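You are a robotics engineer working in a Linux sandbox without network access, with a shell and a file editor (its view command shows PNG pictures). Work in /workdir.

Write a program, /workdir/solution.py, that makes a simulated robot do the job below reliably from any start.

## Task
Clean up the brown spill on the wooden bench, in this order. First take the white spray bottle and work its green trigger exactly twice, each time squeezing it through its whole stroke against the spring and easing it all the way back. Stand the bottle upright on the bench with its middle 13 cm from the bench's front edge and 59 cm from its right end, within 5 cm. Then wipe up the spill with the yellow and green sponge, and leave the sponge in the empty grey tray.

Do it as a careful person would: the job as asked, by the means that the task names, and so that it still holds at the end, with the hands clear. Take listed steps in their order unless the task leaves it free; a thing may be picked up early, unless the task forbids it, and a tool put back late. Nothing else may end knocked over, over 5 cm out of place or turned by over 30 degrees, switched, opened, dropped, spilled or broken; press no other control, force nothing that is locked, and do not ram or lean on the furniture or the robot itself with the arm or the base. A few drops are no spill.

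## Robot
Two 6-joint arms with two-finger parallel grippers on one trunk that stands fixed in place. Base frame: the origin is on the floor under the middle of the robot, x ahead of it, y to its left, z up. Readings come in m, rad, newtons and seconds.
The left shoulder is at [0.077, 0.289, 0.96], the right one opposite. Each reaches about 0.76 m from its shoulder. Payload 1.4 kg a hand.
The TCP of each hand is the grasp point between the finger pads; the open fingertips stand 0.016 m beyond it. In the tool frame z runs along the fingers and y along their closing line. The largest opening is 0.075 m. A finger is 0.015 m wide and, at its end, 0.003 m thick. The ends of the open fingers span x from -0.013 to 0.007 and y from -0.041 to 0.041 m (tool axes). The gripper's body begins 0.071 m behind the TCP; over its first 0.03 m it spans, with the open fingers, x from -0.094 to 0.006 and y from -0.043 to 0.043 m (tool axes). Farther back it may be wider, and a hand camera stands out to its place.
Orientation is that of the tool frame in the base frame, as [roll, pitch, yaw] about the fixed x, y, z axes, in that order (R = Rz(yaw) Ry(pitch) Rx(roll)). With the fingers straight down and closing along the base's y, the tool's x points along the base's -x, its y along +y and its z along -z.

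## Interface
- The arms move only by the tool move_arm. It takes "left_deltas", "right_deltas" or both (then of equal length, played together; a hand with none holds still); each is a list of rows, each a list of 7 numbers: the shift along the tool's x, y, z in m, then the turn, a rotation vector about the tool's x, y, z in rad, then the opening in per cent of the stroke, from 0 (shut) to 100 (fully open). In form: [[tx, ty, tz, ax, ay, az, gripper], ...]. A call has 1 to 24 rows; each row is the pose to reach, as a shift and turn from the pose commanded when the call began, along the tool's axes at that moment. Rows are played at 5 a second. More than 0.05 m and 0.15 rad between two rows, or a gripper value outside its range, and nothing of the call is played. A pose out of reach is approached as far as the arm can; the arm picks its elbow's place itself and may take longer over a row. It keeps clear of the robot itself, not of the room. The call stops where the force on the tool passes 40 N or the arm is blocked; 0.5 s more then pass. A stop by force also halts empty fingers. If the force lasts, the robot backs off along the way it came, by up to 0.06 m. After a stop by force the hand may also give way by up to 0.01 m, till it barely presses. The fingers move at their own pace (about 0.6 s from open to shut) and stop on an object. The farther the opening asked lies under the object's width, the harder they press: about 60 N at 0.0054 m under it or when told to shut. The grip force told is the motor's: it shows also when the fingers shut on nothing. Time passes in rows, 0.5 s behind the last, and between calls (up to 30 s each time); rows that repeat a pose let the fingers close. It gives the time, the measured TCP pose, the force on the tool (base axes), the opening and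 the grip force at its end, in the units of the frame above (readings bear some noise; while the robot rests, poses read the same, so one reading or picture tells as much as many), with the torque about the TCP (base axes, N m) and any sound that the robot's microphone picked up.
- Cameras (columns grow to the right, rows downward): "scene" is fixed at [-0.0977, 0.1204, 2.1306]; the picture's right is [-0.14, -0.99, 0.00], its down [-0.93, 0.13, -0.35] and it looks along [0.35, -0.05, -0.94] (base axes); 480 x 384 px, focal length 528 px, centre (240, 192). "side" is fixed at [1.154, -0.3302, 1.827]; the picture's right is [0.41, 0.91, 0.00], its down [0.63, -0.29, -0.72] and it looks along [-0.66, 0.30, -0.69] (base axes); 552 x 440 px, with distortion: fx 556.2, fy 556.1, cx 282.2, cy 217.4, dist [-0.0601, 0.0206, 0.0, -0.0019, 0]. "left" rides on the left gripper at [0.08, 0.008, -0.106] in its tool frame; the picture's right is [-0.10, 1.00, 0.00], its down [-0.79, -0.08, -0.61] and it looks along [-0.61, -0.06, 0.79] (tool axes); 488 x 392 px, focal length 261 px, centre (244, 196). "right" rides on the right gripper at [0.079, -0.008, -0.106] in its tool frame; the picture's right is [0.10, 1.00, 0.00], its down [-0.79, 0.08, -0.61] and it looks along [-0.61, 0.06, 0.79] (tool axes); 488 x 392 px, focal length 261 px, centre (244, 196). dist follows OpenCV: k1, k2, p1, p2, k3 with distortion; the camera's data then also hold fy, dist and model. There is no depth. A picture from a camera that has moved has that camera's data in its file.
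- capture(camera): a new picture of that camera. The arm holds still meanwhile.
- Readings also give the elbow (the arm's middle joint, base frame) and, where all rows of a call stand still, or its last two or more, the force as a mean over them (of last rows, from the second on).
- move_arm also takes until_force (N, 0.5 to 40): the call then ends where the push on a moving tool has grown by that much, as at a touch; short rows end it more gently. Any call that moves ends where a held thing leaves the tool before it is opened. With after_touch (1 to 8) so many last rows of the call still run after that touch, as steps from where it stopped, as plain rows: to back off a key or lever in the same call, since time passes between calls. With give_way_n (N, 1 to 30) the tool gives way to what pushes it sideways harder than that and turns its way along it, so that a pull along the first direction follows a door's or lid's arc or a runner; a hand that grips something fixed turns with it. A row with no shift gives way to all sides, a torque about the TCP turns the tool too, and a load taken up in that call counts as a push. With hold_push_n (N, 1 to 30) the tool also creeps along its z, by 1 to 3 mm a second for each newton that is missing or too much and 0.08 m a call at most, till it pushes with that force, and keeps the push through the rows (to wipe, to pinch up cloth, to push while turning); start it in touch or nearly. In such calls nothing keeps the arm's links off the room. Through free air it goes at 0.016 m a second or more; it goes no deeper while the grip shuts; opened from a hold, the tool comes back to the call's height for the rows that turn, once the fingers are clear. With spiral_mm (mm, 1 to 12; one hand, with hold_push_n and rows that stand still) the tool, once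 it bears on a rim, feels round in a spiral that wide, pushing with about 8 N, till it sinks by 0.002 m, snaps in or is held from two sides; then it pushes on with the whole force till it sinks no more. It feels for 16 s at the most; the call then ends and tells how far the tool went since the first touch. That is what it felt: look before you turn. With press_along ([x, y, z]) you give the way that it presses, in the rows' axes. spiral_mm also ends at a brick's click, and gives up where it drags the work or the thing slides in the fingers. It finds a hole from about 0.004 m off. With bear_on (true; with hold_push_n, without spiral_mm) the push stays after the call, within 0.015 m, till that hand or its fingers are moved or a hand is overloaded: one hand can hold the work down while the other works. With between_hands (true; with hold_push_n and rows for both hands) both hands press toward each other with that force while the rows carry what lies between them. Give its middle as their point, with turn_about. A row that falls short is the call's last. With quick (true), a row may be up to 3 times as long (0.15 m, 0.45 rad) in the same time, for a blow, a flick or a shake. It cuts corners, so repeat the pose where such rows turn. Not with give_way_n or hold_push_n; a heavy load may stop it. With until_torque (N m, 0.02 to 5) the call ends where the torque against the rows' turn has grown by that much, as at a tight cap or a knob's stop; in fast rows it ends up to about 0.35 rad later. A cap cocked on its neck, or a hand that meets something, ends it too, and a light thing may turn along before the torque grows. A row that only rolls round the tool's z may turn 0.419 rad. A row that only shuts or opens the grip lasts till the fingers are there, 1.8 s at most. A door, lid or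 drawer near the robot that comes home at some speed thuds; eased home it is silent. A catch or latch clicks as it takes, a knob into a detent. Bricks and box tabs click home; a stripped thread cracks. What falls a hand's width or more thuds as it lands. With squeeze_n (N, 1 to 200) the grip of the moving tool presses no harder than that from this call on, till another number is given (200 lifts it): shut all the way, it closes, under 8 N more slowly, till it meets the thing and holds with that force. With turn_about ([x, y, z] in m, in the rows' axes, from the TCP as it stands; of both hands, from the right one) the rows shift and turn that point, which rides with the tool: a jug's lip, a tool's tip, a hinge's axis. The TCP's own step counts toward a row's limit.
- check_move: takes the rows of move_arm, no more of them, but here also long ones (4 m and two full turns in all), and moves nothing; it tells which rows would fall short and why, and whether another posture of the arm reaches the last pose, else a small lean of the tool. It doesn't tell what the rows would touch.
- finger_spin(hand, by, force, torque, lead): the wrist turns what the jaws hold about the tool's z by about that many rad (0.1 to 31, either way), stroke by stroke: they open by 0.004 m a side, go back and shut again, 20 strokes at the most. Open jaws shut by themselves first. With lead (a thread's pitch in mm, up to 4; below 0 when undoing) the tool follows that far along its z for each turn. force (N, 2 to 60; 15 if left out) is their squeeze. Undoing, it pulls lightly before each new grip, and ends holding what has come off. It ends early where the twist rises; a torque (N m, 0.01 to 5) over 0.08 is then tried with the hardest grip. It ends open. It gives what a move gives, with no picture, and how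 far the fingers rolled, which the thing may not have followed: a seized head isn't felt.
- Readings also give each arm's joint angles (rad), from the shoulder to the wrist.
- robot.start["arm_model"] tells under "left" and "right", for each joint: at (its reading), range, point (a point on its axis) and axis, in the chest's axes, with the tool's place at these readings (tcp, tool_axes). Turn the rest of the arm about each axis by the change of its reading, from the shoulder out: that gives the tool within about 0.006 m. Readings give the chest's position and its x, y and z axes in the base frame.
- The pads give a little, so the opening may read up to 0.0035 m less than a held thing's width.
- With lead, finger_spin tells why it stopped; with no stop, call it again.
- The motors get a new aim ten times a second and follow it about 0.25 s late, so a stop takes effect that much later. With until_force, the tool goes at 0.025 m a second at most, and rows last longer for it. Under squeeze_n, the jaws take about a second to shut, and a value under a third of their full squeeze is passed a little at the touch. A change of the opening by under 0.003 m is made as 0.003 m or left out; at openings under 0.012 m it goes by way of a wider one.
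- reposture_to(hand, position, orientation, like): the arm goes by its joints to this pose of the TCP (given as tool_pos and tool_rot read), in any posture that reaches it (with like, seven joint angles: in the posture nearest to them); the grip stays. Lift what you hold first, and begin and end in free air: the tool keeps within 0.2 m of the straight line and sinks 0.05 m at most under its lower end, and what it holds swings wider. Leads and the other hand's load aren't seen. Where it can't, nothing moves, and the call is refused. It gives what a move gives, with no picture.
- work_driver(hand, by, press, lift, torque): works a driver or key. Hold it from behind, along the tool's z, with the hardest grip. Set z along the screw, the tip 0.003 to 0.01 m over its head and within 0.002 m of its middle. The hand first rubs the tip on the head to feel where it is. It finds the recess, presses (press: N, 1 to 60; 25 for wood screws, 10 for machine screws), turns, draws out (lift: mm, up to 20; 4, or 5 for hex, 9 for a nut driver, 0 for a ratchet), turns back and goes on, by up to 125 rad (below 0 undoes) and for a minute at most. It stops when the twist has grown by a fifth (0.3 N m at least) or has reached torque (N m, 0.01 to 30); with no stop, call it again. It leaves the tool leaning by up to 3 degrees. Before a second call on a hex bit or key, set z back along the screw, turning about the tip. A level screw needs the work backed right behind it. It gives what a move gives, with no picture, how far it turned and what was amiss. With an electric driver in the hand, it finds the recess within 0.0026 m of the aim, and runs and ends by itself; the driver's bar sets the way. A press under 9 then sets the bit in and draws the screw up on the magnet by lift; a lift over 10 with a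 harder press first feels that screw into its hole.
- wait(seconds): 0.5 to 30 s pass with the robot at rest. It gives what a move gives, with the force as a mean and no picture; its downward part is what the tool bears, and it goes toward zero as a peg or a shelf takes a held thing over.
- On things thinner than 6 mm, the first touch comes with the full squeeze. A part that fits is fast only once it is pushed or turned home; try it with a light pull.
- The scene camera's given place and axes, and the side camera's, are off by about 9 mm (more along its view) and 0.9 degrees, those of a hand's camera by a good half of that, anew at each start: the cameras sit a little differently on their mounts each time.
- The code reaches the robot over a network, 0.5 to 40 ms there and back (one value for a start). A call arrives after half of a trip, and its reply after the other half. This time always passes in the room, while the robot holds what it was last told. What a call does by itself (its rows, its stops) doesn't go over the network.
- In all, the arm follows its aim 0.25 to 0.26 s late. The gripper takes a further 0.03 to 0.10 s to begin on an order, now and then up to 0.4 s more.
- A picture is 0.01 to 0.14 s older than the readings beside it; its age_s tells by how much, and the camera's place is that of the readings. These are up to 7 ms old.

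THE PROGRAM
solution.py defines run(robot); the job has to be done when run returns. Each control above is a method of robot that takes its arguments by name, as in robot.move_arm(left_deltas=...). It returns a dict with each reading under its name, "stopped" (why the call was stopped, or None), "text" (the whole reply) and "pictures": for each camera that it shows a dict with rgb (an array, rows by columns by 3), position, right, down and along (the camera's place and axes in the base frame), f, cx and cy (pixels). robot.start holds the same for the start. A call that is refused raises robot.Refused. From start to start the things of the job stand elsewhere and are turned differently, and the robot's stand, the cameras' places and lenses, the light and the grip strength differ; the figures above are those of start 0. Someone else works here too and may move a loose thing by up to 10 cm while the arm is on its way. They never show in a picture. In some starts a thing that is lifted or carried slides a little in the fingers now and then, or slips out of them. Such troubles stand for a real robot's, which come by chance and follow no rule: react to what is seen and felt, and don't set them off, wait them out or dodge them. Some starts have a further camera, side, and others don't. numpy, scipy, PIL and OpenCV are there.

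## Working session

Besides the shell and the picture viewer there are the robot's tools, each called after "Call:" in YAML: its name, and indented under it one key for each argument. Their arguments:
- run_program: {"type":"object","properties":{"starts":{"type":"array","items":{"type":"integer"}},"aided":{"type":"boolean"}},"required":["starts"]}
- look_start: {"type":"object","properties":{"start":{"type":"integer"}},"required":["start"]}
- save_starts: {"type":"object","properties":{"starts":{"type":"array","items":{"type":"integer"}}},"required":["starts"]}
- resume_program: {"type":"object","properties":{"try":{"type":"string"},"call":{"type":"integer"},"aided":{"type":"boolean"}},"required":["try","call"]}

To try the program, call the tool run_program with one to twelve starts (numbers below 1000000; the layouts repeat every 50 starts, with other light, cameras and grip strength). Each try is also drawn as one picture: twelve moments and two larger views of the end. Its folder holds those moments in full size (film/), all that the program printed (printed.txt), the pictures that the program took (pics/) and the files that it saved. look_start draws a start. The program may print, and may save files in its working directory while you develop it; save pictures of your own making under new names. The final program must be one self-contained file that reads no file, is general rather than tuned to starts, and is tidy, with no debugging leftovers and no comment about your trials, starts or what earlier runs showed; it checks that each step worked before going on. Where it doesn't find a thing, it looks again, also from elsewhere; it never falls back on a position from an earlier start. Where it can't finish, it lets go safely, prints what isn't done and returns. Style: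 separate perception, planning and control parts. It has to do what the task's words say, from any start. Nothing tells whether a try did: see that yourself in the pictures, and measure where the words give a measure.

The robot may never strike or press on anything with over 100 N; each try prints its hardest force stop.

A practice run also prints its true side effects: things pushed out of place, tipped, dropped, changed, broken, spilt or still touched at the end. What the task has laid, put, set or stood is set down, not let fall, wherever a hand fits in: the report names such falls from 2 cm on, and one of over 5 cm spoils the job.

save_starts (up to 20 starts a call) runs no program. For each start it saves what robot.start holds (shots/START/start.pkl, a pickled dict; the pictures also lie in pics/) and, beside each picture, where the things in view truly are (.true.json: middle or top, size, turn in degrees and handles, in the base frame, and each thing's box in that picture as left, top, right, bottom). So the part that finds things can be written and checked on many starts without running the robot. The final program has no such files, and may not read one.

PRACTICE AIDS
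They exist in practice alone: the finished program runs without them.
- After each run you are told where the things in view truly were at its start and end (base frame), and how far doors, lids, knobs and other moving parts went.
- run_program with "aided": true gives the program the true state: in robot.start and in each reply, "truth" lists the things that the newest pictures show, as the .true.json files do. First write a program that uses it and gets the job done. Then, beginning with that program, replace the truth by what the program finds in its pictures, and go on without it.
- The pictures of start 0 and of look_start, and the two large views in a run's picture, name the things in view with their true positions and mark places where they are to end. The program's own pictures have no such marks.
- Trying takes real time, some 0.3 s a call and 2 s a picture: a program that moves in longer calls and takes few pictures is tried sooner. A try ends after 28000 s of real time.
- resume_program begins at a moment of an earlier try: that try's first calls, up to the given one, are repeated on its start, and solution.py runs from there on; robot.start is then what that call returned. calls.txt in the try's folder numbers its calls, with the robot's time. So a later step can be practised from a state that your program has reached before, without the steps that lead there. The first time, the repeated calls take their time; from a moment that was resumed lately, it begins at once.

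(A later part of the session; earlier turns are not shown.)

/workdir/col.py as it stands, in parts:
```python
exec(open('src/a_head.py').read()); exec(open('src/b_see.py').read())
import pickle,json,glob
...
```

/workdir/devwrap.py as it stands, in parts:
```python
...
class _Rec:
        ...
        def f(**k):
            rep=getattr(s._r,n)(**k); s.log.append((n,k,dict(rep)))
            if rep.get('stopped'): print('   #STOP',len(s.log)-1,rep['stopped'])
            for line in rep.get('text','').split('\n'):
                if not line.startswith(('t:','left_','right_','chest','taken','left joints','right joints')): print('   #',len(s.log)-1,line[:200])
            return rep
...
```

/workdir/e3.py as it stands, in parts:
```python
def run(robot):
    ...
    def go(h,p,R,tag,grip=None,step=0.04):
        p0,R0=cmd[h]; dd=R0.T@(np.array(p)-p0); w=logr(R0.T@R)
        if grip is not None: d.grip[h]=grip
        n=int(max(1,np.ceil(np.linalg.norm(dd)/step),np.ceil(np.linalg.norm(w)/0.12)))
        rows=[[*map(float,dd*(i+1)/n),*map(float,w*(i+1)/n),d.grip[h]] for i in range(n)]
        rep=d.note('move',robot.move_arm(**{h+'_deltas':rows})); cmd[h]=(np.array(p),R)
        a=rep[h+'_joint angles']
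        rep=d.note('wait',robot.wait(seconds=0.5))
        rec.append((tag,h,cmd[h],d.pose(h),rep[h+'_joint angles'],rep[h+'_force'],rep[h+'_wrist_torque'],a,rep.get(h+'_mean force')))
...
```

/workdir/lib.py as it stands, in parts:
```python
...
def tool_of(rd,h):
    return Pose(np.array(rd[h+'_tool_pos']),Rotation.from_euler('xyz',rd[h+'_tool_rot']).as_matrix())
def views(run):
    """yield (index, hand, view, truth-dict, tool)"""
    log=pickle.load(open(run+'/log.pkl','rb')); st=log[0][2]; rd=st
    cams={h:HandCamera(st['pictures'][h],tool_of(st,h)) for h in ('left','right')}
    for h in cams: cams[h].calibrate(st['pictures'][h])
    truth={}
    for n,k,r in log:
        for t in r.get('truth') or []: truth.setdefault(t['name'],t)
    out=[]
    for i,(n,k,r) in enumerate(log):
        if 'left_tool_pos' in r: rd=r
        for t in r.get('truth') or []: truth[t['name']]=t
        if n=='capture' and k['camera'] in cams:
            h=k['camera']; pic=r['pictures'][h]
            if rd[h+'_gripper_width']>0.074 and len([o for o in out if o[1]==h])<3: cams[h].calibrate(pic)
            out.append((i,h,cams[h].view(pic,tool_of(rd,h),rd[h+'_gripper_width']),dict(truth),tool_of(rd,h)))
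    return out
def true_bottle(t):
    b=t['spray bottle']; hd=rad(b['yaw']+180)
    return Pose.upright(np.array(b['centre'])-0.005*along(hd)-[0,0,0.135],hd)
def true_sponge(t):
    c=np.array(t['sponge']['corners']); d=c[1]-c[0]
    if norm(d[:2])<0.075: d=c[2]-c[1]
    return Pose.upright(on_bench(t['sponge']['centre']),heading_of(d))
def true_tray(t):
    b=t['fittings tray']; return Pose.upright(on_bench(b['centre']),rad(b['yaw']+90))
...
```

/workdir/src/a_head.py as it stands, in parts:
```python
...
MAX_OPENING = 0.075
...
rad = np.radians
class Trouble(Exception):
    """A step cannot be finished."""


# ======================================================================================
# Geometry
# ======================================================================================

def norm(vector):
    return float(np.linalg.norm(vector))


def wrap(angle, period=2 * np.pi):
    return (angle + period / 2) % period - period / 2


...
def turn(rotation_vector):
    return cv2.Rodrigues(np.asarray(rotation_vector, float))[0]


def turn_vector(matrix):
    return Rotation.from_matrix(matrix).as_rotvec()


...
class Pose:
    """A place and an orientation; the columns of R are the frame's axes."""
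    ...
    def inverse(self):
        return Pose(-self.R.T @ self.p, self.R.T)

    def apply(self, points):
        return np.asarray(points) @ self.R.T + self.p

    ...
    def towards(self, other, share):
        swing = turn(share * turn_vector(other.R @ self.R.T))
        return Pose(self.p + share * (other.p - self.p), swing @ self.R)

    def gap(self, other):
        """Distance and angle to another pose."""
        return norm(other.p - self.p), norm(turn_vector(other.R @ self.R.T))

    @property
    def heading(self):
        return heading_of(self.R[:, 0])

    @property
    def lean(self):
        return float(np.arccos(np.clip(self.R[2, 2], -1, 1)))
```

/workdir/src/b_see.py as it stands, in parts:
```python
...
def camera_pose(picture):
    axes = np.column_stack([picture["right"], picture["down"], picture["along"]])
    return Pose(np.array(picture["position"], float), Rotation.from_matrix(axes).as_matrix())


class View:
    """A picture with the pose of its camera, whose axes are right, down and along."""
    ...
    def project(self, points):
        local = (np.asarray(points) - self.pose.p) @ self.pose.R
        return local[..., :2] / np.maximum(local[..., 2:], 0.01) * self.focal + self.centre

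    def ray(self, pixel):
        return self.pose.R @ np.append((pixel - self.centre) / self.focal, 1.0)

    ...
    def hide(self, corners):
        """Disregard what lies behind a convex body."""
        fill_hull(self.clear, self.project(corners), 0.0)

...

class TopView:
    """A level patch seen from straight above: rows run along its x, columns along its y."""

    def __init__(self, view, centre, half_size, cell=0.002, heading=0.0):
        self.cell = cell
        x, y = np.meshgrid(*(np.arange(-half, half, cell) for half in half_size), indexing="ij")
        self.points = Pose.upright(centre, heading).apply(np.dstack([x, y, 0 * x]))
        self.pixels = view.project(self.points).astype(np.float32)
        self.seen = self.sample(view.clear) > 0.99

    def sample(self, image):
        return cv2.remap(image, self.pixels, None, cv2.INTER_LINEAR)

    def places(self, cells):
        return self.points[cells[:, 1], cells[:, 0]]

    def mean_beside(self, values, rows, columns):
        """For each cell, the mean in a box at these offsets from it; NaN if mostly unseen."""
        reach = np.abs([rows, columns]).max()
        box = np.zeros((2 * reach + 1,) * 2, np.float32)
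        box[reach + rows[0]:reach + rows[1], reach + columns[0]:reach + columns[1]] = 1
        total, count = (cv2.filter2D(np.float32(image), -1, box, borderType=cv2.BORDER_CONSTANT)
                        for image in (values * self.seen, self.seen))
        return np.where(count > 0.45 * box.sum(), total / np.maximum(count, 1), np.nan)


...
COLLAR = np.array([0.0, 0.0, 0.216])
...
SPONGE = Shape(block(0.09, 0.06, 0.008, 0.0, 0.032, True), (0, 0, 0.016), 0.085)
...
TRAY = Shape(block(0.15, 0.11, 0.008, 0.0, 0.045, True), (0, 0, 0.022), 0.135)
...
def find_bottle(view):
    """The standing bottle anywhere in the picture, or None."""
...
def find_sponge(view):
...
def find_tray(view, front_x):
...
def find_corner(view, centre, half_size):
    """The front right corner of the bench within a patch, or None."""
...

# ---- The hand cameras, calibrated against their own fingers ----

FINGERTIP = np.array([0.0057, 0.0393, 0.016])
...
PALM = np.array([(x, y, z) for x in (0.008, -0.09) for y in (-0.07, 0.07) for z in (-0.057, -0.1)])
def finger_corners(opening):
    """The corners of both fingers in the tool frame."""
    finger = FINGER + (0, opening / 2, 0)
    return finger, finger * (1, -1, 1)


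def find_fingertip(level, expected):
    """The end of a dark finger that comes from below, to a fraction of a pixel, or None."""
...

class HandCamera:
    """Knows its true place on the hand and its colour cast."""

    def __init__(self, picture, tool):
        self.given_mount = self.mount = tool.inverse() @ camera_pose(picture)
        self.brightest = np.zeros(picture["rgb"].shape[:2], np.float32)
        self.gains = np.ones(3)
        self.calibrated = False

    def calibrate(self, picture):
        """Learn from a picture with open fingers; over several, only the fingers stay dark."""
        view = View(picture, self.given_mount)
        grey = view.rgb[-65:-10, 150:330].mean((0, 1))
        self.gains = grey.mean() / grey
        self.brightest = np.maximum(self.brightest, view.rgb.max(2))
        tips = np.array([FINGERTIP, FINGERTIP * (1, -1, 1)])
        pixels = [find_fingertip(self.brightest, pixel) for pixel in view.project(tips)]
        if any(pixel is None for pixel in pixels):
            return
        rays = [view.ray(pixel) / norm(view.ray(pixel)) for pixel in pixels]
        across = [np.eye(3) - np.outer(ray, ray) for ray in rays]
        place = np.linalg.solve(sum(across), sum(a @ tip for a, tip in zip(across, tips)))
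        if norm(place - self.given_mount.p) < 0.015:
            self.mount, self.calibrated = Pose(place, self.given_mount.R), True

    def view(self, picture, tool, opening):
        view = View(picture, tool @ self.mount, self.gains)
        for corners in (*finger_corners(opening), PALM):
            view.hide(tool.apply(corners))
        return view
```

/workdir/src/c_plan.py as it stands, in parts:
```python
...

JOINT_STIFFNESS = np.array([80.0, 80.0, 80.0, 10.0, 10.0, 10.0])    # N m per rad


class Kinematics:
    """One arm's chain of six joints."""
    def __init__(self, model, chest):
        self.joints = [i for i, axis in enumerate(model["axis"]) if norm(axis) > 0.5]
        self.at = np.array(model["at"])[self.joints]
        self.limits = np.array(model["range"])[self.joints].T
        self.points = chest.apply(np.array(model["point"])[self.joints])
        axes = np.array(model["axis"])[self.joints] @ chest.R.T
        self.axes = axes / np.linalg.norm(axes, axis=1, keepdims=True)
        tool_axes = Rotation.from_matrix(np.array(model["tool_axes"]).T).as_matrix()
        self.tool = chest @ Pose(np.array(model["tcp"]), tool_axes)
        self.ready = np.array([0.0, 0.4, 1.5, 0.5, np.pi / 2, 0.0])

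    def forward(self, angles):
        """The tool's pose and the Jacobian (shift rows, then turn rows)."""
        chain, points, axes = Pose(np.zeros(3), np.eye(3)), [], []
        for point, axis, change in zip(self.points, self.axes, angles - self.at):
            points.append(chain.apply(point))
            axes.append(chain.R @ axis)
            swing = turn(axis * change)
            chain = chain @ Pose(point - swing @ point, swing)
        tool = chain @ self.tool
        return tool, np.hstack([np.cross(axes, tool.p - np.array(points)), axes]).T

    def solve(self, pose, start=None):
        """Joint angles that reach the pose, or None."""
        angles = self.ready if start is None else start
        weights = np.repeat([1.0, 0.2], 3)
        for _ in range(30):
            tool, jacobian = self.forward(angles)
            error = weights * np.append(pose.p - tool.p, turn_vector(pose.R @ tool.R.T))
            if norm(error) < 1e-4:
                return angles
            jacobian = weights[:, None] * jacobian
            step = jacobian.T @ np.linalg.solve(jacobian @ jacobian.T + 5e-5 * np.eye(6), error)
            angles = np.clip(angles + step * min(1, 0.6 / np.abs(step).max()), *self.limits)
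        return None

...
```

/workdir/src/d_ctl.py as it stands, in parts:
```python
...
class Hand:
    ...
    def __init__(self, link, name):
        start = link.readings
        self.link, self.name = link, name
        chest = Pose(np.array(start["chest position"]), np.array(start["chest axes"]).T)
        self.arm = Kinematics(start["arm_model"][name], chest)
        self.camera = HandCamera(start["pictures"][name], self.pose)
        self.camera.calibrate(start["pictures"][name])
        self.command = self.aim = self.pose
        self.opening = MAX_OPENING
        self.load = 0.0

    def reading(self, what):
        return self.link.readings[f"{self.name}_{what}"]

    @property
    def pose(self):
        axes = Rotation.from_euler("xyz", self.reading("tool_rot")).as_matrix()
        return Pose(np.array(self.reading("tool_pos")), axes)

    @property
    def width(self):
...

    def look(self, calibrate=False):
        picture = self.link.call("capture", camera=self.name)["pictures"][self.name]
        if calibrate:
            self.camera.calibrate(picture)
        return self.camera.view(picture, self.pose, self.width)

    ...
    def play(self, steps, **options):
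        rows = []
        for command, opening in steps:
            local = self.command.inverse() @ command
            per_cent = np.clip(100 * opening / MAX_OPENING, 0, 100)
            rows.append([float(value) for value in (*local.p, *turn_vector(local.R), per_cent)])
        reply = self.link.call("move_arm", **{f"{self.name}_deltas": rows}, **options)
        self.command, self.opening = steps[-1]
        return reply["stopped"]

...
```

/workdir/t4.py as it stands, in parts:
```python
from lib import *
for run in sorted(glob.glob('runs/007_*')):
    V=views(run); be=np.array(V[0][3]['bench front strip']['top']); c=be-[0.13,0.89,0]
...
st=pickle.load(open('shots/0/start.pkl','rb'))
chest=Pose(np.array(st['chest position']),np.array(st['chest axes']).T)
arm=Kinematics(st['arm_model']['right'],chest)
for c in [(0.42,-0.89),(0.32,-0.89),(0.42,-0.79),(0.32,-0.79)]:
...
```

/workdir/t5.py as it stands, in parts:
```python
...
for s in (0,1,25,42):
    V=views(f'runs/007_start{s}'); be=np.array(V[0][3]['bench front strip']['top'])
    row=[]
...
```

View /workdir/v/m1.png

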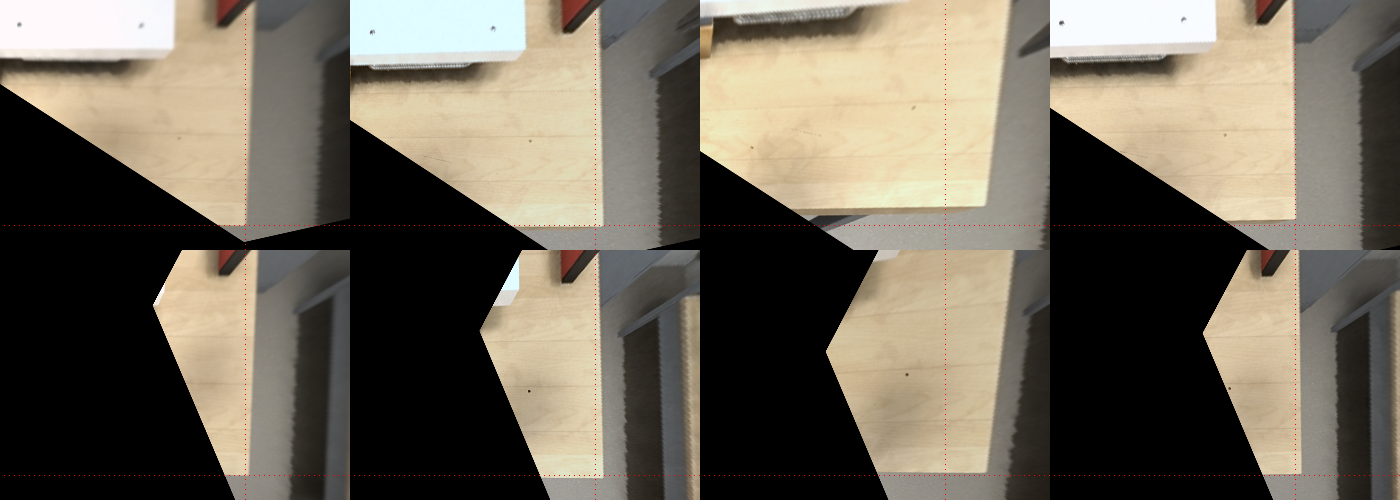

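```bash
cd /workdir && python - <<'EOF'
s=open('src/b_see.py').read()
a=s.index('class TopView:')
s=s[:a]+'''def misalignment(view):
    """The turn that squares a view with the room's level and upright edges, or None."""
    grey = np.uint8(255 * np.sqrt(np.clip(view.rgb.mean(2) / 255, 0, 1)))
    lines = cv2.createLineSegmentDetector().detect(grey)[0]
    clear = cv2.erode(view.clear, np.ones((9, 9), np.uint8))
    normals, lengths = [], []
    for first, last in [] if lines is None else lines.reshape(-1, 2, 2):
        column, row = ((first + last) / 2).astype(int)
        if norm(last - first) > 15 and clear[row, column]:
            normals.append(np.cross(view.ray(first), view.ray(last)))
            lengths.append(min(norm(last - first), 120))
    if len(normals) < 8:
        return None
    normals = np.array(normals) / np.linalg.norm(normals, axis=1, keepdims=True)
    lengths = np.array(lengths)

    # An edge along an axis of the room lies in a plane whose normal is square to that axis.
    trials = Rotation.from_rotvec(rad(list(itertools.product(np.arange(-9, 10, 1.5), repeat=3))))
    misfit = np.abs(trials.as_matrix() @ normals.T).min(1)
    votes = np.exp(-np.square(misfit / rad(1.2))) @ lengths
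    swing = trials[np.argmax(votes * np.exp(-np.square(trials.magnitude() / rad(20))))].as_matrix()
    for scale in rad([1.5, 1.2, 1.0, 0.8, 0.6, 0.6]):
        turned = normals @ swing.T
        axes = np.eye(3)[np.abs(turned).argmin(1)]
        errors, slopes = (turned * axes).sum(1), np.cross(turned, axes)
        weighted = slopes.T * lengths / (1 + np.square(errors / scale)) ** 2
        support = weighted @ slopes
        swing = turn(-np.linalg.solve(support + np.eye(3), weighted @ errors)) @ swing
    global SUPPORT; SUPPORT = np.linalg.eigvalsh(support)[0]
    return swing


'''+s[a:]
open('src/b_see.py','w').write(s)
EOF
cat > t6.py <<'EOF'
import lib
from lib import *
print(cv2.__version__)
for run in sorted(glob.glob('runs/007_*')):
    print(run)
    V=views(run); be=np.array(V[0][3]['bench front strip']['top']); c=be-[0.13,0.89,0]
    for j,(i,h,v,t,tool) in enumerate(V):
        t0=time.time(); E=misalignment(v); dt=time.time()-t0
        if E is None: print(i,h,None); continue
        v.pose=Pose(tool.p+E@(v.pose.p-tool.p),E@v.pose.R)
        s=f'{i:3d} {h:5s} E={np.round(np.degrees(turn_vector(E)),1)} tool={np.round(np.degrees(tool.R.T@turn_vector(E)),1)} sup={lib.SUPPORT:.0f}'
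        def rep(n,f,tr,per,mid):
            if f is None: return ''
            return f' | {n} {np.round(1000*(f.pose.apply(mid)-tr.apply(mid))).astype(int)} h={np.degrees(wrap(f.pose.heading-tr.heading,per)):.0f}'
        s+=rep('B',find_bottle(v),true_bottle(t),2*np.pi,COLLAR)
        if h=='left':
            s+=rep('S',find_sponge(v),true_sponge(t),np.pi,SPONGE.centre)
            s+=rep('T',find_tray(v,c[0]),true_tray(t),np.pi,TRAY.centre)
        if j in (3,4,5):
            k=find_corner(v,np.array([0.4,-0.85,0]),(0.25,0.3)); s+=f' | C {None if k is None else np.round(1000*(k-c)[:2])}'
        print(s)
EOF
python t6.py
```

```text
4.12.0
runs/007_start0
  4 left  E=[1.8 2.1 2.8] tool=[-2.6  2.1 -2.1] sup=92 | S [ 0 -6  5] h=1 | T [10  2 -7] h=1
  6 right E=[-1.4  0.7  0.1] tool=[ 0.6  1.4 -0.5] sup=83 | B [ 7  3 -4] h=-2
  8 right E=[-1.1  0.6  0.6] tool=[ 0.6  0.6 -1.2] sup=95 | B [10 -1 -7] h=1
 10 right E=[0.3 0.4 1.2] tool=[-0.6  0.5 -1. ] sup=115 | C [ 4. -6.]
 12 right E=[0.6 0.5 1.7] tool=[-0.9  0.7 -1.5] sup=107 | C [  2. -12.]
 14 right E=[1.5 0.5 1.3] tool=[-1.1  1.6 -0.8] sup=73 | C [  5. -22.]
 16 right E=[0.3 0.3 1.4] tool=[-0.8  0.4 -1.1] sup=131
 18 left  E=[2.  2.7 3.1] tool=[-1.6  3.4 -2.7] sup=124 | B [  4 -30   3] h=-1
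 20 left  E=[1.  3.4 3. ] tool=[-0.3  3.4 -3.1] sup=78 | B [ -3 -30   3] h=-14 | S [ 1 -2  8] h=-0
 22 left  E=[1.2 3.6 3.3] tool=[-0.8  3.5 -3.5] sup=191 | S [-3 -8  9] h=2
 24 left  E=[1.3 3.9 3.2] tool=[-0.8  3.6 -3.8] sup=104
 26 left  E=[-2.2  3.   2.4] tool=[ 0.4  3.  -3.3] sup=14
runs/007_start1
  4 left  E=[ 0.3 -0.4  1.1] tool=[-0.6 -0.4 -1. ] sup=56 | B [ 14 -12   1] h=0 | S [10 -6 -1] h=1 | T [ 30   6 -16] h=0
  6 right E=[ 1.3 -0.5  0. ] tool=[-0.7 -1.2  0.4] sup=142 | B [10  2  0] h=-1
  8 right E=[ 0.5 -0.1 -0.5] tool=[-0.1 -0.1  0.7] sup=82 | B [20 -4 -5] h=0
 10 right E=[ 1.1 -0.9  0.1] tool=[-1.2 -0.   0.7] sup=154 | C [-2.  8.]
 12 right E=[ 1.2 -1.   0.3] tool=[-1.2  0.9  0.6] sup=185 | C [2. 0.]
 14 right E=[ 1.1 -1.2  0.3] tool=[-1.2  0.6  1. ] sup=111 | C None
 16 right E=[ 1.1 -0.8 -0.3] tool=[-1.   0.1  1. ] sup=130
 18 left  E=[0.2 0.2 1.1] tool=[-0.7  0.3 -0.9] sup=231 | B [ 18 -18  -2] h=-1
 20 left  E=[-0.2  0.3  0.8] tool=[-0.1  0.1 -0.9] sup=151 | S [ 4 -4 -3] h=0
 22 left  E=[-0.2  0.6  0.5] tool=[ 0.2  0.4 -0.7] sup=124
 24 left  E=[0.3 0.8 1.3] tool=[-0.6  0.8 -1.3] sup=98 | S [ 145 -455    0] h=64
 26 left  E=[-0.9  0.1  0.3] tool=[ 0.6  0.  -0.8] sup=51
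runs/007_start13
  4 left  E=[1.7 3.  2.5] tool=[-2.4  3.  -1.9] sup=63 | B [ 15 -15  -2] h=-0 | S [ 2 -5  3] h=-1 | T [12 -1 -5] h=-0
  6 right E=[ 0.1 -0.8 -1.6] tool=[ 1.3 -0.7  1.1] sup=128
  8 right E=[ 0.7 -1.5 -2.2] tool=[ 0.7 -1.5  2.2] sup=123 | B [ 7 -2 -3] h=-2
 10 right E=[-0.  -1.7 -1.7] tool=[ 0.1 -1.3  2. ] sup=117 | C [0. 4.]
 12 right E=[-0.5 -1.9 -1.2] tool=[-0.5 -1.   2. ] sup=163 | C [ 5. -5.]
 14 right E=[ 0.1 -1.9 -1.2] tool=[-0.2 -0.6  2.2] sup=118 | C None
 16 right E=[ 0.  -1.7 -1.9] tool=[ 0.1 -1.3  2.2] sup=106
 18 left  E=[2.7 3.2 2.3] tool=[-1.2  4.1 -1.9] sup=212 | B [ 12 -20   6] h=4 | S [ 254 -508   -2] h=-26
 20 left  E=[0.9 3.8 2.2] tool=[ 0.4  3.6 -2.6] sup=148 | S [ 3 -5  5] h=-0
 22 left  E=[0.1 4.3 1.5] tool=[ 1.4  3.4 -2.7] sup=118 | S [ 0 -2 10] h=0
 24 left  E=[1.  4.3 2.3] tool=[ 0.3  3.6 -3.5] sup=86
 26 left  E=[-0.9  3.   1.8] tool=[-0.2  3.  -2. ] sup=61
runs/007_start25
  4 left  E=[ 0.4  3.8 -0.7] tool=[-0.2  3.8  0.8] sup=22 | B [-25  22  -7] h=5 | S [-27   4 -14] h=-0 | T [ -4  12 -34] h=-1
  6 right E=[-0.2  4.9  0. ] tool=[-2.2  4.2  1.5] sup=209
  8 right E=[-3.1  5.5 -0.4] tool=[ 2.7  5.5 -1.4] sup=66 | B [19  9 -1] h=-5
 10 right E=[2.7 4.3 0.2] tool=[ 0.4  5.1 -0.6] sup=131 | C [  2. -28.]
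 12 right E=[4.5 3.5 0.4] tool=[ 1.4  5.3 -1.7] sup=167 | C [ -8. -40.]
 14 right E=[7.7 5.3 0.3] tool=[ 1.3  9.1 -2. ] sup=47 | C [  19. -164.]
 16 right E=[ 2.7  4.4 -0. ] tool=[ 0.7  5.1 -0.4] sup=156
 18 left  E=[ 1.1 -0.1 -0.5] tool=[-0.3  0.7  0.9] sup=165 | B [12 -9 -7] h=0
 20 left  E=[ 1.   0.3 -0.5] tool=[-0.4  0.8  0.7] sup=137 | S [ 1  1 -1] h=0
 22 left  E=[ 0.8  0.5 -1. ] tool=[0.4 0.9 1. ] sup=64
 24 left  E=[ 1.2 -0.  -0.1] tool=[-0.5  0.9  0.6] sup=146
 26 left  E=[ 0.1  0.7 -1.6] tool=[0.8 0.7 1.4] sup=60
runs/007_start42
  4 left  E=[-1.6 -3.   2.3] tool=[ 0.8 -3.  -2.8] sup=163 | B [ 0  3 -2] h=52 | S [ 7  4 -7] h=-0 | T [ 19  18 -17] h=-0
  6 right E=[-0.6  0.7 -1.6] tool=[1.  0.9 1.3] sup=204 | B [10  7 -1] h=0
  8 right E=[-1.1 -0.7 -1.8] tool=[ 1.9 -0.7  0.8] sup=129 | B [ 9 -1 -3] h=-1
 10 right E=[ 0.1  0.2 -1.3] tool=[0.8 0.2 1.1] sup=109 | C [-2. -4.]
 12 right E=[ 0.3  0.1 -0.9] tool=[0.6 0.3 0.7] sup=162 | C [ -2. -12.]
 14 right E=[ 1.2 -0.3 -1.1] tool=[0.4 1.  1.2] sup=118 | C [ -2. -22.]
 16 right E=[ 0.1  0.3 -1.8] tool=[1.1 0.3 1.4] sup=125
 18 left  E=[-2.8 -1.6  2.3] tool=[-0.7 -3.1 -2.4] sup=219 | B [ 14  -7 -11] h=4 | S [ 297 -618   -2] h=48
 20 left  E=[-1.4 -2.6  2.2] tool=[-1.2 -2.9 -1.9] sup=197 | S [ 5  1 -8] h=-1
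 22 left  E=[-1.8 -2.3  1.8] tool=[-1.1 -2.9 -1.4] sup=165
 24 left  E=[-2.2 -1.6  2.4] tool=[-1.5 -2.7 -1.8] sup=104 | T [  80 -668   -7] h=36
 27 left  E=[-0.7 -3.4  2.5] tool=[-0.9 -3.4 -2.4] sup=136
runs/007_start5
  4 left  E=[-1.1 -3.  -0.4] tool=[ 1.2 -3.   0. ] sup=112 | B [15 -5 -6] h=1 | S [2 5 0] h=1 | T [ 18  16 -13] h=-0
  6 right E=[ 0.6  1.7 -0.8] tool=[-0.7  1.   1.5] sup=136 | B [25 22 -4] h=0
  8 right E=[-0.5  1.7 -0.9] tool=[0.9 1.7 0.5] sup=74 | B [17  6 -3] h=-0
 10 right E=[ 1.9  1.1 -0.6] tool=[-0.3  2.1  0.9] sup=128 | C [-1. -7.]
 12 right E=[ 2.3  0.4 -0.4] tool=[0.1 2.3 0.5] sup=90 | C [ -4. -16.]
 14 right E=[ 2.9  0.2 -0.4] tool=[-0.2  2.8  0.9] sup=100 | C [ -6. -23.]
 16 right E=[ 2.   1.2 -0.9] tool=[-0.2  2.2  1.2] sup=129
 18 left  E=[-1.7 -2.1 -0.7] tool=[ 0.2 -2.7  0.7] sup=221 | B [12 -5 -6] h=-0
 20 left  E=[-1.4 -3.  -0.7] tool=[-0.2 -3.3  0.9] sup=216 | S [ 1  2 -1] h=0 | T [ 219 -672    1] h=59
 22 left  E=[-1.2 -2.7 -1. ] tool=[-0.1 -2.9  1.3] sup=238 | S [ 0  3 -3] h=1
 24 left  E=[-1.3 -2.5 -0.2] tool=[-0.6 -2.6  0.9] sup=153
 26 left  E=[-0.1 -3.3 -0.9] tool=[ 0.6 -3.3  0.7] sup=68
```

```bash
cd /workdir && python - <<'EOF'
s=open('src/b_see.py').read()
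a=s.index('def misalignment(view):'); b=s.index('class TopView:')
s=s[:a]+s[b:]
a=s.index('class HandCamera:')
s=s[:a]+'''def find_straight_edges(view):
    """For each straight edge, the normal of its plane through the camera, and its length."""
    grey = np.uint8(255 * np.sqrt(np.clip(view.rgb.mean(2) / 255, 0, 1)))
    lines = cv2.createLineSegmentDetector().detect(grey)[0]
    clear = cv2.erode(view.clear, np.ones((9, 9), np.uint8))
    for first, last in [] if lines is None else lines.reshape(-1, 2, 2):
        column, row = ((first + last) / 2).astype(int)
        if norm(last - first) > 15 and clear[row, column]:
            normal = np.cross(view.ray(first), view.ray(last))
            yield normal / norm(normal), min(norm(last - first), 120)


def fit_twist(edges):
    """The turn of the tool that squares most edges with the room's axes, or None.

    Each edge is a normal, a length and the room's axes, all in the tool frame as read. The plane
    of an edge that runs along one of these axes has its normal square to that axis.
    """
    if len(edges) < 20:
        return None
    normals, lengths, axes = (np.array(column) for column in zip(*edges))
    trials = Rotation.from_rotvec(rad(list(itertools.product(np.arange(-9, 10, 1.5), repeat=3))))
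    misfit = np.einsum("tij,nj,nki->tnk", trials.as_matrix(), normals, axes, optimize=True)
    votes = np.exp(-np.square(np.abs(misfit).min(2) / rad(1.2))) @ lengths
    twist = trials[np.argmax(votes * np.exp(-np.square(trials.magnitude() / rad(20))))].as_matrix()
    for scale in rad([1.5, 1.2, 1.0, 0.8, 0.8, 0.8]):
        turned = normals @ twist.T
        nearest = axes[np.arange(len(axes)), np.abs(axes @ turned[..., None]).argmin(1)[:, 0]]
        errors, slopes = (turned * nearest).sum(1), np.cross(turned, nearest)
        weighted = slopes.T * lengths / (1 + np.square(errors / scale)) ** 2
        support = weighted @ slopes
        twist = turn(-np.linalg.solve(support + np.eye(3), weighted @ errors)) @ twist
    return twist if np.linalg.eigvalsh(support)[0] > 80 else None


class HandCamera:
    """Learns its place on the hand, its colour cast, and how the hand is turned from its reading."""

    LESSONS = 5

    def __init__(self, picture, reading):
        self.given_mount = self.mount = reading.inverse() @ camera_pose(picture)
        self.brightest = np.zeros(picture["rgb"].shape[:2], np.float32)
        self.greys, self.edges = [], []
        self.gains = np.ones(3)
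        self.twist = Pose(np.zeros(3), np.eye(3))

    def calibrate(self, picture, reading):
        """Learn from a picture with open, empty fingers."""
        if len(self.greys) >= self.LESSONS:
            return
        view = View(picture, self.given_mount)
        palm = view.rgb[-65:-10, 150:330].mean((0, 1))
        self.greys.append(palm / palm.mean())
        self.gains = 1 / np.mean(self.greys, axis=0)
        self.find_mount(view)
        view = self.view(picture, Pose(np.zeros(3), np.eye(3)), MAX_OPENING)
        self.edges += [(*edge, reading.R) for edge in find_straight_edges(view)]
        twist = fit_twist(self.edges)
        if twist is not None:
            self.twist = Pose(np.zeros(3), twist)

    def find_mount(self, view):
        """Place the camera by the fingertips; over several pictures only the fingers stay dark."""
        self.brightest = np.maximum(self.brightest, view.rgb.max(2))
        tips = np.array([FINGERTIP, FINGERTIP * (1, -1, 1)])
        pixels = [find_fingertip(self.brightest, pixel) for pixel in view.project(tips)]
        if any(pixel is None for pixel in pixels):
            return
        rays = [view.ray(pixel) / norm(view.ray(pixel)) for pixel in pixels]
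        across = [np.eye(3) - np.outer(ray, ray) for ray in rays]
        place = np.linalg.solve(sum(across), sum(a @ tip for a, tip in zip(across, tips)))
        if norm(place - self.given_mount.p) < 0.015:
            self.mount = Pose(place, self.given_mount.R)

    def view(self, picture, tool, opening):
        view = View(picture, tool @ self.mount, self.gains)
        for corners in (*finger_corners(opening), PALM):
            view.hide(tool.apply(corners))
        return view


'''
s=s.replace("# ---- The hand cameras, calibrated against their own fingers ----","# ---- The hand cameras, calibrated against their own fingers and the room's edges ----")
s=s.replace("Pose(np.zeros(3), np.eye(3))","ORIGIN")
open('src/b_see.py','w').write(s)
s=open('src/a_head.py').read()
s=s.rstrip('\n')+'\n\n\nORIGIN = Pose(np.zeros(3), np.eye(3))\n\n\n'
s=s.replace('''    """A step cannot be finished."""
''','''    """A step cannot be finished."""


class Setback(Trouble):
    """A step went wrong in a way that a new attempt can mend."""
''')
open('src/a_head.py','w').write(s)

s=open('src/c_plan.py').read()
s=s.replace("chain, points, axes = Pose(np.zeros(3), np.eye(3)), [], []","chain, points, axes = ORIGIN, [], []")
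s=s.replace("tool = chain @ self.tool\n","tool = chain @ self.tool @ self.twist\n")
s=s.replace("        self.ready =","        self.twist = ORIGIN\n        self.ready =")
open('src/c_plan.py','w').write(s)

s=open('src/d_ctl.py').read()
a=s.index('        self.camera = HandCamera'); b=s.index('    @property\n    def width')
s=s[:a]+'''        self.camera = HandCamera(start["pictures"][name], self.pose)
        self.command = self.aim = self.pose
        self.opening = MAX_OPENING
        self.load = 0.0
        self.calibrate(start["pictures"][name])

    def reading(self, what):
        return self.link.readings[f"{self.name}_{what}"]

    @property
    def pose(self):
        axes = Rotation.from_euler("xyz", self.reading("tool_rot")).as_matrix()
        return Pose(np.array(self.reading("tool_pos")), axes) @ self.arm.twist

'''+s[b:]
s=s.replace('''    def look(self, calibrate=False):''','''    def calibrate(self, picture):
        undo = self.arm.twist.inverse()
        self.camera.calibrate(picture, self.pose @ undo)
        self.arm.twist = self.camera.twist
        self.command, self.aim = (pose @ undo @ self.arm.twist for pose in (self.command, self.aim))

    def look(self, calibrate=False):''')
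s=s.replace("            self.camera.calibrate(picture)\n","            self.calibrate(picture)\n")
s=s.replace("local = self.command.inverse() @ command","local = self.arm.twist @ self.command.inverse() @ command @ self.arm.twist.inverse()")
open('src/d_ctl.py','w').write(s)

s=open('lib.py').read()
s=s.replace("cams[h].calibrate(st['pictures'][h])","cams[h].calibrate(st['pictures'][h],tool_of(st,h))")
s=s.replace("if rd[h+'_gripper_width']>0.074 and len([o for o in out if o[1]==h])<3: cams[h].calibrate(pic)","if rd[h+'_gripper_width']>0.074 and rd[h+'_tool_pos'][2]>0.97: cams[h].calibrate(pic,tool_of(rd,h))\n            tool=tool_of(rd,h)@cams[h].twist; TW.append((h,np.round(np.degrees(turn_vector(cams[h].twist.R)),1)))")
s=s.replace("cams[h].view(pic,tool_of(rd,h),rd[h+'_gripper_width']),dict(truth),tool_of(rd,h))","cams[h].view(pic,tool,rd[h+'_gripper_width']),dict(truth),tool)")
s=s.replace("def views(run):","TW=[]\ndef views(run):")
open('lib.py','w').write(s)
EOF
cat > t6.py <<'EOF'
from lib import *
for run in sorted(glob.glob('runs/007_*')):
    TW.clear(); t0=time.time(); V=views(run); print(run,round(time.time()-t0,1))
    for h in ('left','right'): print('  ',h,*[t for n,t in TW if n==h][:4])
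EOF
python t6.py
```

```text
runs/007_start0 0.4
   left [-3.2  1.5 -2.6] [-2.6  3.  -2.4] [-2.6  3.  -2.4] [-2.6  3.  -2.4]
   right [-0.3  0.5 -1.1] [-0.3  0.5 -1.3] [-0.3  0.5 -1.2] [-0.3  0.5 -1.2]
runs/007_start1 0.4
   left [-0.8 -0.6 -1.2] [-0.6  0.2 -1. ] [-0.6  0.2 -1. ] [-0.6  0.2 -1. ]
   right [-0.9 -0.5  0.7] [-0.6 -0.5  0.7] [-0.7 -0.2  0.8] [-0.7 -0.2  0.8]
runs/007_start13 0.3
   left [-2.2  3.2 -2.1] [-1.5  4.1 -1.9] [-1.5  4.1 -1.9] [-1.5  4.1 -1.9]
   right [ 0.8 -1.6  1. ] [ 0.4 -1.8  1.5] [ 0.5 -1.5  1.9] [ 0.5 -1.5  1.9]
runs/007_start25 0.3
   left [0. 0. 0.] [-0.2  0.6  0.8] [-0.2  0.6  0.8] [-0.2  0.6  0.8]
   right [-2.   4.1  1.5] [ 2.3 -3.7 -1.6] [ 1.2  4.8 -0.1] [ 1.2  4.8 -0.1]
runs/007_start42 0.3
   left [ 1.  -2.9 -2.7] [ 0.9 -3.2 -2.4] [ 0.9 -3.2 -2.4] [ 0.9 -3.2 -2.4]
   right [0.8 0.8 1.2] [0.8 0.7 1. ] [0.8 0.3 1. ] [0.8 0.3 1. ]
runs/007_start5 0.3
   left [ 1.2 -3.   0. ] [ 1.1 -3.2  0.2] [ 1.1 -3.2  0.2] [ 1.1 -3.2  0.2]
   right [-0.9  0.8  1.3] [-0.9  0.9  1.2] [-0.7  1.4  1.3] [-0.7  1.4  1.3]
```

```bash
cd /workdir && python - <<'EOF'
s=open('src/b_see.py').read()
a=s.index('def find_straight_edges(view):'); b=s.index('    def find_mount(self, view):')
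s=s[:a]+'''def find_straight_edges(view):
    """For each straight edge, the normal of its plane through the camera, and its length."""
    grey = np.uint8(255 * np.sqrt(np.clip(view.rgb.mean(2) / 255, 0, 1)))
    lines = cv2.createLineSegmentDetector().detect(grey)[0]
    clear = cv2.erode(view.clear, np.ones((9, 9), np.uint8))
    for first, last in [] if lines is None else lines.reshape(-1, 2, 2):
        column, row = ((first + last) / 2).astype(int)
        if norm(last - first) > 15 and clear[row, column]:
            normal = np.cross(view.ray(first), view.ray(last))
            yield normal / norm(normal), min(norm(last - first), 120)


def misalignment(view):
    """The small turn that squares a view with the room, and its weight (3 x 3), or None.

    The plane of an edge that runs along an axis of the room has its normal square to that axis.
    """
    edges = list(find_straight_edges(view))
    if len(edges) < 10:
        return None
    normals, lengths = (np.array(column) for column in zip(*edges))
    trials = Rotation.from_rotvec(rad(list(itertools.product(np.arange(-9, 10, 1.5), repeat=3))))
    misfit = np.abs(trials.as_matrix() @ normals.T).min(1)
    votes = np.exp(-np.square(misfit / rad(1.2))) @ lengths
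    swing = trials[np.argmax(votes * np.exp(-np.square(trials.magnitude() / rad(20))))].as_matrix()
    for scale in rad([1.5, 1.2, 1.0, 0.8, 0.6, 0.6]):
        turned = normals @ swing.T
        axes = np.eye(3)[np.abs(turned).argmin(1)]
        errors, slopes = (turned * axes).sum(1), np.cross(turned, axes)
        weighted = slopes.T * lengths / (1 + np.square(errors / scale)) ** 2
        support = weighted @ slopes
        swing = turn(-np.linalg.solve(support + np.eye(3), weighted @ errors)) @ swing
    if np.linalg.eigvalsh(support)[0] < 40:
        return None
    return turn_vector(swing), np.linalg.inv(np.eye(3) + 50 * np.linalg.inv(support))


class HandCamera:
    """Learns its true place on the hand and its colour cast."""

    LESSONS = 5

    def __init__(self, picture, tool):
        self.given_mount = self.mount = tool.inverse() @ camera_pose(picture)
        self.brightest = np.zeros(picture["rgb"].shape[:2], np.float32)
        self.greys = []
        self.gains = np.ones(3)

    def calibrate(self, picture):
        """Learn from a picture with open, empty fingers."""
        if len(self.greys) < self.LESSONS:
            view = View(picture, self.given_mount)
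            palm = view.rgb[-65:-10, 150:330].mean((0, 1))
            self.greys.append(palm / palm.mean())
            self.gains = 1 / np.mean(self.greys, axis=0)
            self.find_mount(view)

'''+s[b:]
open('src/b_see.py','w').write(s)

s=open('src/c_plan.py').read()
s=s.replace("tool = chain @ self.tool @ self.twist\n","tool = chain @ self.tool\n")
s=s.replace("        self.twist = ORIGIN\n","        self.offsets, self.evidence = np.zeros(6), []\n")
s=s.replace('''    def forward(self, angles):
        """The tool's pose and the Jacobian (shift rows, then turn rows)."""
''','''    def forward(self, angles):
        """The tool's true pose and the Jacobian (shift rows, then turn rows)."""
        return self.as_read(angles + self.offsets)

    def as_read(self, angles):
        """The same, as the robot reckons it from its motors."""
''')
s=s.replace('''    def solve(self, pose''','''    def learn(self, angles, error, weight):
        """Fit the joints' offsets to all turns that have been seen between reading and truth."""
        self.evidence.append((self.as_read(angles)[1][3:], error, weight))
        offsets = self.offsets
        for scale in rad([6, 4, 2, 1.5, 1.5, 1.5]):
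            normal, pull = np.diag(np.square(rad(0.7) / OFFSET_SPREAD)), np.zeros(6)
            for axes, error, weight in self.evidence:
                weighted = axes.T @ weight / (1 + (norm(error - axes @ offsets) / scale) ** 2) ** 2
                normal, pull = normal + weighted @ axes, pull + weighted @ error
            offsets = np.linalg.solve(normal, pull)
        self.offsets = offsets

    def solve(self, pose''')
s=s.replace("JOINT_STIFFNESS = np.array([80.0, 80.0, 80.0, 10.0, 10.0, 10.0])    # N m per rad\n","JOINT_STIFFNESS = np.array([80.0, 80.0, 80.0, 10.0, 10.0, 10.0])    # N m per rad\nOFFSET_SPREAD = rad([0.4, 0.4, 0.4, 3.0, 3.0, 3.0])\n")
open('src/c_plan.py','w').write(s)
EOF
cat > t6.py <<'EOF'
from lib import *
for run in sorted(glob.glob('runs/007_*')):
    log=pickle.load(open(run+'/log.pkl','rb')); st=log[0][2]; rd=st
    chest=Pose(np.array(st['chest position']),np.array(st['chest axes']).T)
    arms={h:Kinematics(st['arm_model'][h],chest) for h in ('left','right')}
    cams={h:HandCamera(st['pictures'][h],tool_of(st,h)) for h in arms}
    truth={}; shots=[]
    for i,(n,k,r) in enumerate(log):
        if 'left_tool_pos' in r: rd=r
        for t in r.get('truth') or []: truth[t['name']]=t
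        for h in arms:
            if h in (r.get('pictures') or {}):
                pic=r['pictures'][h]; cams[h].calibrate(pic); q=np.array(rd[h+'_joint angles'])[arms[h].joints]
                m=misalignment(cams[h].view(pic,tool_of(rd,h),0.075))
                if m: arms[h].learn(q,*m)
                shots.append((i,h,pic,q,tool_of(rd,h),m))
    print(run,*[np.round(np.degrees(arms[h].offsets),1) for h in arms])
    be=np.array(truth['bench front strip']['top']); c=be-[0.13,0.89,0]; t=truth
    for i,h,pic,q,tool,m in shots:
        A=arms[h]; true=A.forward(q)[0]@A.as_read(q)[0].inverse()@tool
        v=cams[h].view(pic,true,0.075)
        s=f'{i:3d} {h[0]} '+('None' if m is None else f'{np.degrees(norm(m[0]-A.as_read(q)[1][3:]@A.offsets)):.1f}')
        def rep(n,f,tr,per,mid):
            if f is None: return ''
            return f' {n}{np.round(1000*(f.pose.apply(mid)-tr.apply(mid))).astype(int)}'
        s+=rep('B',find_bottle(v),true_bottle(t),2*np.pi,COLLAR)
        if h=='left': s+=rep('S',find_sponge(v),true_sponge(t),np.pi,SPONGE.centre)
        if i in (10,12,14):
            k=find_corner(v,np.array([0.4,-0.85,0]),(0.25,0.3)); s+=f' C{None if k is None else np.round(1000*(k-c)[:2])}'
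        print(s,end=' |')
    print()
EOF
python t6.py
```

```text
runs/007_start0 [0.  0.1 0.1 3.1 1.6 2.8] [ 0.1  0.   0.   0.5 -0.7 -1. ]
  0 l 0.8 S[-14  -1   4] |  0 r 0.5 |  4 l 0.4 S[-11   2   3] |  6 r 1.9 B[ 4 10 -2] |  8 r 1.0 B[ 6  1 -7] | 10 r 0.4 C[-1.  2.] | 12 r 0.4 C[ 0. -6.] | 14 r 1.1 C[  7. -20.] | 16 r 0.6 | 18 l 0.2 B[ -3 -19  -2] | 20 l 0.3 B[-13  -1   2] S[-12   5   5] | 22 l 0.3 S[-13   0   3] | 24 l 0.3 | 26 l None |
runs/007_start1 [0.  0.  0.  0.3 0.3 0.9] [-0.  -0.  -0.  -0.3 -1.1  0.7]
  0 l 1.5 S[ 3 -6 -8] |  0 r 0.5 |  4 l 0.6 B[ 2 -3  0] S[ 0 -1 -3] |  6 r 0.5 B[6 4 1] |  8 r 0.9 B[16  5 -6] | 10 r 0.1 C[-3. 20.] | 12 r 0.6 C[ 46. -10.] | 14 r 0.8 CNone | 16 r 0.2 | 18 l 0.4 B[ 15 -18  -1] | 20 l 0.4 S[ 1 -2 -3] | 22 l 0.6 | 24 l 0.7 S[ 147 -465    0] | 26 l 0.9 |
runs/007_start13 [-0.1  0.1  0.1  3.6  0.8  2. ] [ 0.  -0.  -0.  -1.2  0.6  1.7]
  0 l None S[-18  -1   3] |  0 r 1.0 |  4 l 0.3 B[-1 -9 -3] S[-10  -1   0] |  6 r 0.4 |  8 r 0.7 B[12  4 -2] | 10 r 0.2 C[3. 1.] | 12 r 0.5 C[  5. -12.] | 14 r 0.8 CNone | 16 r 0.4 | 18 l 0.5 B[  1 -10   1] S[ 240 -498   -2] | 20 l 0.1 S[-12   1   0] | 22 l 0.8 S[-15   3   4] | 24 l 0.4 | 26 l None |
runs/007_start25 [ 0.   0.   0.   0.7  0.3 -0.9] [-0.   0.1  0.1  4.8 -0.6  0.2]
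  0 l None S[-1  2 -6] |  0 r 0.5 |  4 l None B[ 6 -4 -8] S[-4  4 -3] |  6 r 0.3 |  8 r 1.4 B[ 3  4 -4] | 10 r 0.2 C[-20. -12.] | 12 r 1.0 C[-19. -22.] | 14 r None C[  12. -150.] | 16 r 0.3 | 18 l 0.1 B[ 13 -13  -6] | 20 l 0.3 S[-2  1 -2] | 22 l 0.6 | 24 l 0.4 | 26 l 1.1 |
runs/007_start42 [-0.  -0.1 -0.1 -3.   0.3  2.4] [-0.   0.   0.   0.6  0.8  1.1]
  0 l 0.4 S[17 -4 -5] |  0 r 0.5 |  4 l 0.2 B[ 19 -10  -3] S[21 -3 -7] |  6 r 0.5 B[ 6  7 -2] |  8 r 1.3 B[ 6  0 -6] | 10 r 0.2 C[-4. -2.] | 12 r 0.4 C[ -6. -10.] | 14 r 0.8 C[ -6. -20.] | 16 r 0.4 | 18 l 0.4 B[ 24 -21  -7] S[ 314 -643   -2] | 20 l 0.2 S[16 -2 -5] | 22 l 0.6 | 24 l 0.4 | 27 l 0.8 |
runs/007_start5 [ 0.1 -0.  -0.  -2.8 -0.6 -0.3] [-0.1  0.   0.   1.8 -0.7  1.1]
  0 l 1.0 S[ 9 -7 -3] |  0 r 0.5 |  4 l 0.7 B[ 25 -14  -6] S[10 -5 -2] |  6 r 0.7 B[ 9 19 -6] |  8 r 0.7 B[ 5  6 -4] | 10 r 0.2 C[-7.  1.] | 12 r 0.4 C[-8. -8.] | 14 r 0.9 C[ -8. -12.] | 16 r 0.4 | 18 l 0.6 B[ 23 -18  -3] | 20 l 0.5 S[10 -1  3] | 22 l 0.5 S[11 -1  3] | 24 l 0.5 | 26 l 1.1 |
```

```bash
cd /workdir && python - <<'EOF'
s=open('src/c_plan.py').read()
s=s.replace('''        offsets = self.offsets
        for scale in rad([6, 4, 2, 1.5, 1.5, 1.5]):
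            normal, pull = np.diag(np.square(rad(0.7) / OFFSET_SPREAD)), np.zeros(6)
''','''        shifts = self.as_read(self.at)[1][:3] / POSITION_SPREAD
        prior = rad(0.7) ** 2 * (shifts.T @ shifts + np.diag(OFFSET_SPREAD ** -2))
        offsets = self.offsets
        for scale in rad([6, 4, 2, 1.5, 1.5, 1.5]):
            normal, pull = prior, np.zeros(6)
''')
s=s.replace("OFFSET_SPREAD = rad([0.4, 0.4, 0.4, 3.0, 3.0, 3.0])\n","OFFSET_SPREAD = rad([2.0, 2.0, 3.0, 4.0, 3.0, 3.0])\nPOSITION_SPREAD = 0.002\n")
open('src/c_plan.py','w').write(s)
EOF
python t6.py
```

```text
runs/007_start0 [ 0.5  2.5 -2.9  3.5  1.8  3.2] [-0.1  0.4 -0.4  0.5 -0.6 -1.1]
  0 l 0.7 S[-5 -9  2] |  0 r 0.5 |  4 l 0.2 S[ 0 -4  7] |  6 r 1.8 B[ 7 10 -3] |  8 r 0.8 B[ 8  1 -7] | 10 r 0.5 C[ 0. -2.] | 12 r 0.5 C[-2. -6.] | 14 r 1.2 C[  7. -20.] | 16 r 0.7 | 18 l 0.3 B[  3 -30  -1] | 20 l 0.3 B[ -7 -16   2] S[-1 -1  6] | 22 l 0.3 S[-3 -8  4] | 24 l 0.3 | 26 l None |
runs/007_start1 [ 0.1  0.1 -0.2  0.3  0.3  1. ] [-0.7 -0.4  0.4 -0.4 -1.3  0.1]
  0 l 1.5 S[ 2 -7 -6] |  0 r 0.7 |  4 l 0.6 B[ 5 -6 -1] S[ 1 -1 -3] |  6 r 0.3 B[8 1 1] |  8 r 0.9 B[16  0 -6] | 10 r 0.3 C[-3. 17.] | 12 r 0.6 C[ 40. -14.] | 14 r 1.0 CNone | 16 r 0.2 | 18 l 0.4 B[ 15 -19  -1] | 20 l 0.4 S[ 2 -2 -3] | 22 l 0.6 | 24 l 0.7 S[ 144 -461    1] | 26 l 0.9 |
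runs/007_start13 [ 0.1  3.  -3.1  3.7  0.8  2.2] [ 0.2 -1.1  1.3 -1.2  0.7  1.8]
  0 l None S[-4 -5  0] |  0 r 0.9 |  4 l 0.4 B[ 15 -18  -1] S[ 4 -7  2] |  6 r 0.4 |  8 r 0.7 B[ 6  1 -2] | 10 r 0.2 C[-3.  6.] | 12 r 0.5 C[  6. -11.] | 14 r 0.8 CNone | 16 r 0.4 | 18 l 0.7 B[ 10 -20   1] S[ 250 -510   -2] | 20 l 0.0 S[ 2 -4  0] | 22 l 0.7 S[-4 -1 -3] | 24 l 0.4 | 26 l None |
runs/007_start25 [ 0.3  0.7 -0.7  0.7  0.5 -0.7] [-0.4  4.1 -4.2  4.9 -0.8 -0.1]
  0 l None S[ 1 -1 -5] |  0 r 0.5 |  4 l None B[ 9 -7 -7] S[-1  1 -2] |  6 r 0.3 |  8 r 1.5 B[20 13 -1] | 10 r 0.4 C[  0. -26.] | 12 r 1.1 C[-12. -12.] | 14 r None C[   4. -109.] | 16 r 0.4 | 18 l 0.1 B[ 14 -17  -6] | 20 l 0.3 S[ 1 -1 -2] | 22 l 0.6 | 24 l 0.4 | 26 l 1.1 |
runs/007_start42 [-0.1 -2.8  3.2 -3.4  0.3  2.3] [ 0.2  0.6 -0.5  0.5  0.8  1.3]
  0 l 0.4 S[ 7  4 -4] |  0 r 0.5 |  4 l 0.2 B[-1  5 -3] S[  8   3 -10] |  6 r 0.6 B[ 8  9 -2] |  8 r 1.3 B[ 7  3 -6] | 10 r 0.2 C[0. 0.] | 12 r 0.4 C[-2. -6.] | 14 r 0.7 C[ -2. -16.] | 16 r 0.5 | 18 l 0.4 B[ 13 -10  -7] S[ 301 -629   -2] | 20 l 0.2 S[ 3  2 -7] | 22 l 0.6 | 24 l 0.4 | 27 l 0.8 |
runs/007_start5 [-0.2 -2.3  2.5 -2.9 -0.6 -0.5] [-0.6  1.6 -1.5  1.7 -0.9  0.6]
  0 l 1.2 S[ 1 -1 -4] |  0 r 0.4 |  4 l 0.8 B[10 -5 -7] S[-2  1 -3] |  6 r 0.4 B[21 18 -4] |  8 r 0.6 B[12  7 -4] | 10 r 0.3 C[-1. -5.] | 12 r 0.5 C[ -6. -10.] | 14 r 1.1 C[-10. -12.] | 16 r 0.5 | 18 l 0.5 B[16 -9 -3] | 20 l 0.6 S[-1  3  2] | 22 l 0.6 S[1 3 6] | 24 l 0.5 | 26 l 1.2 |
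```

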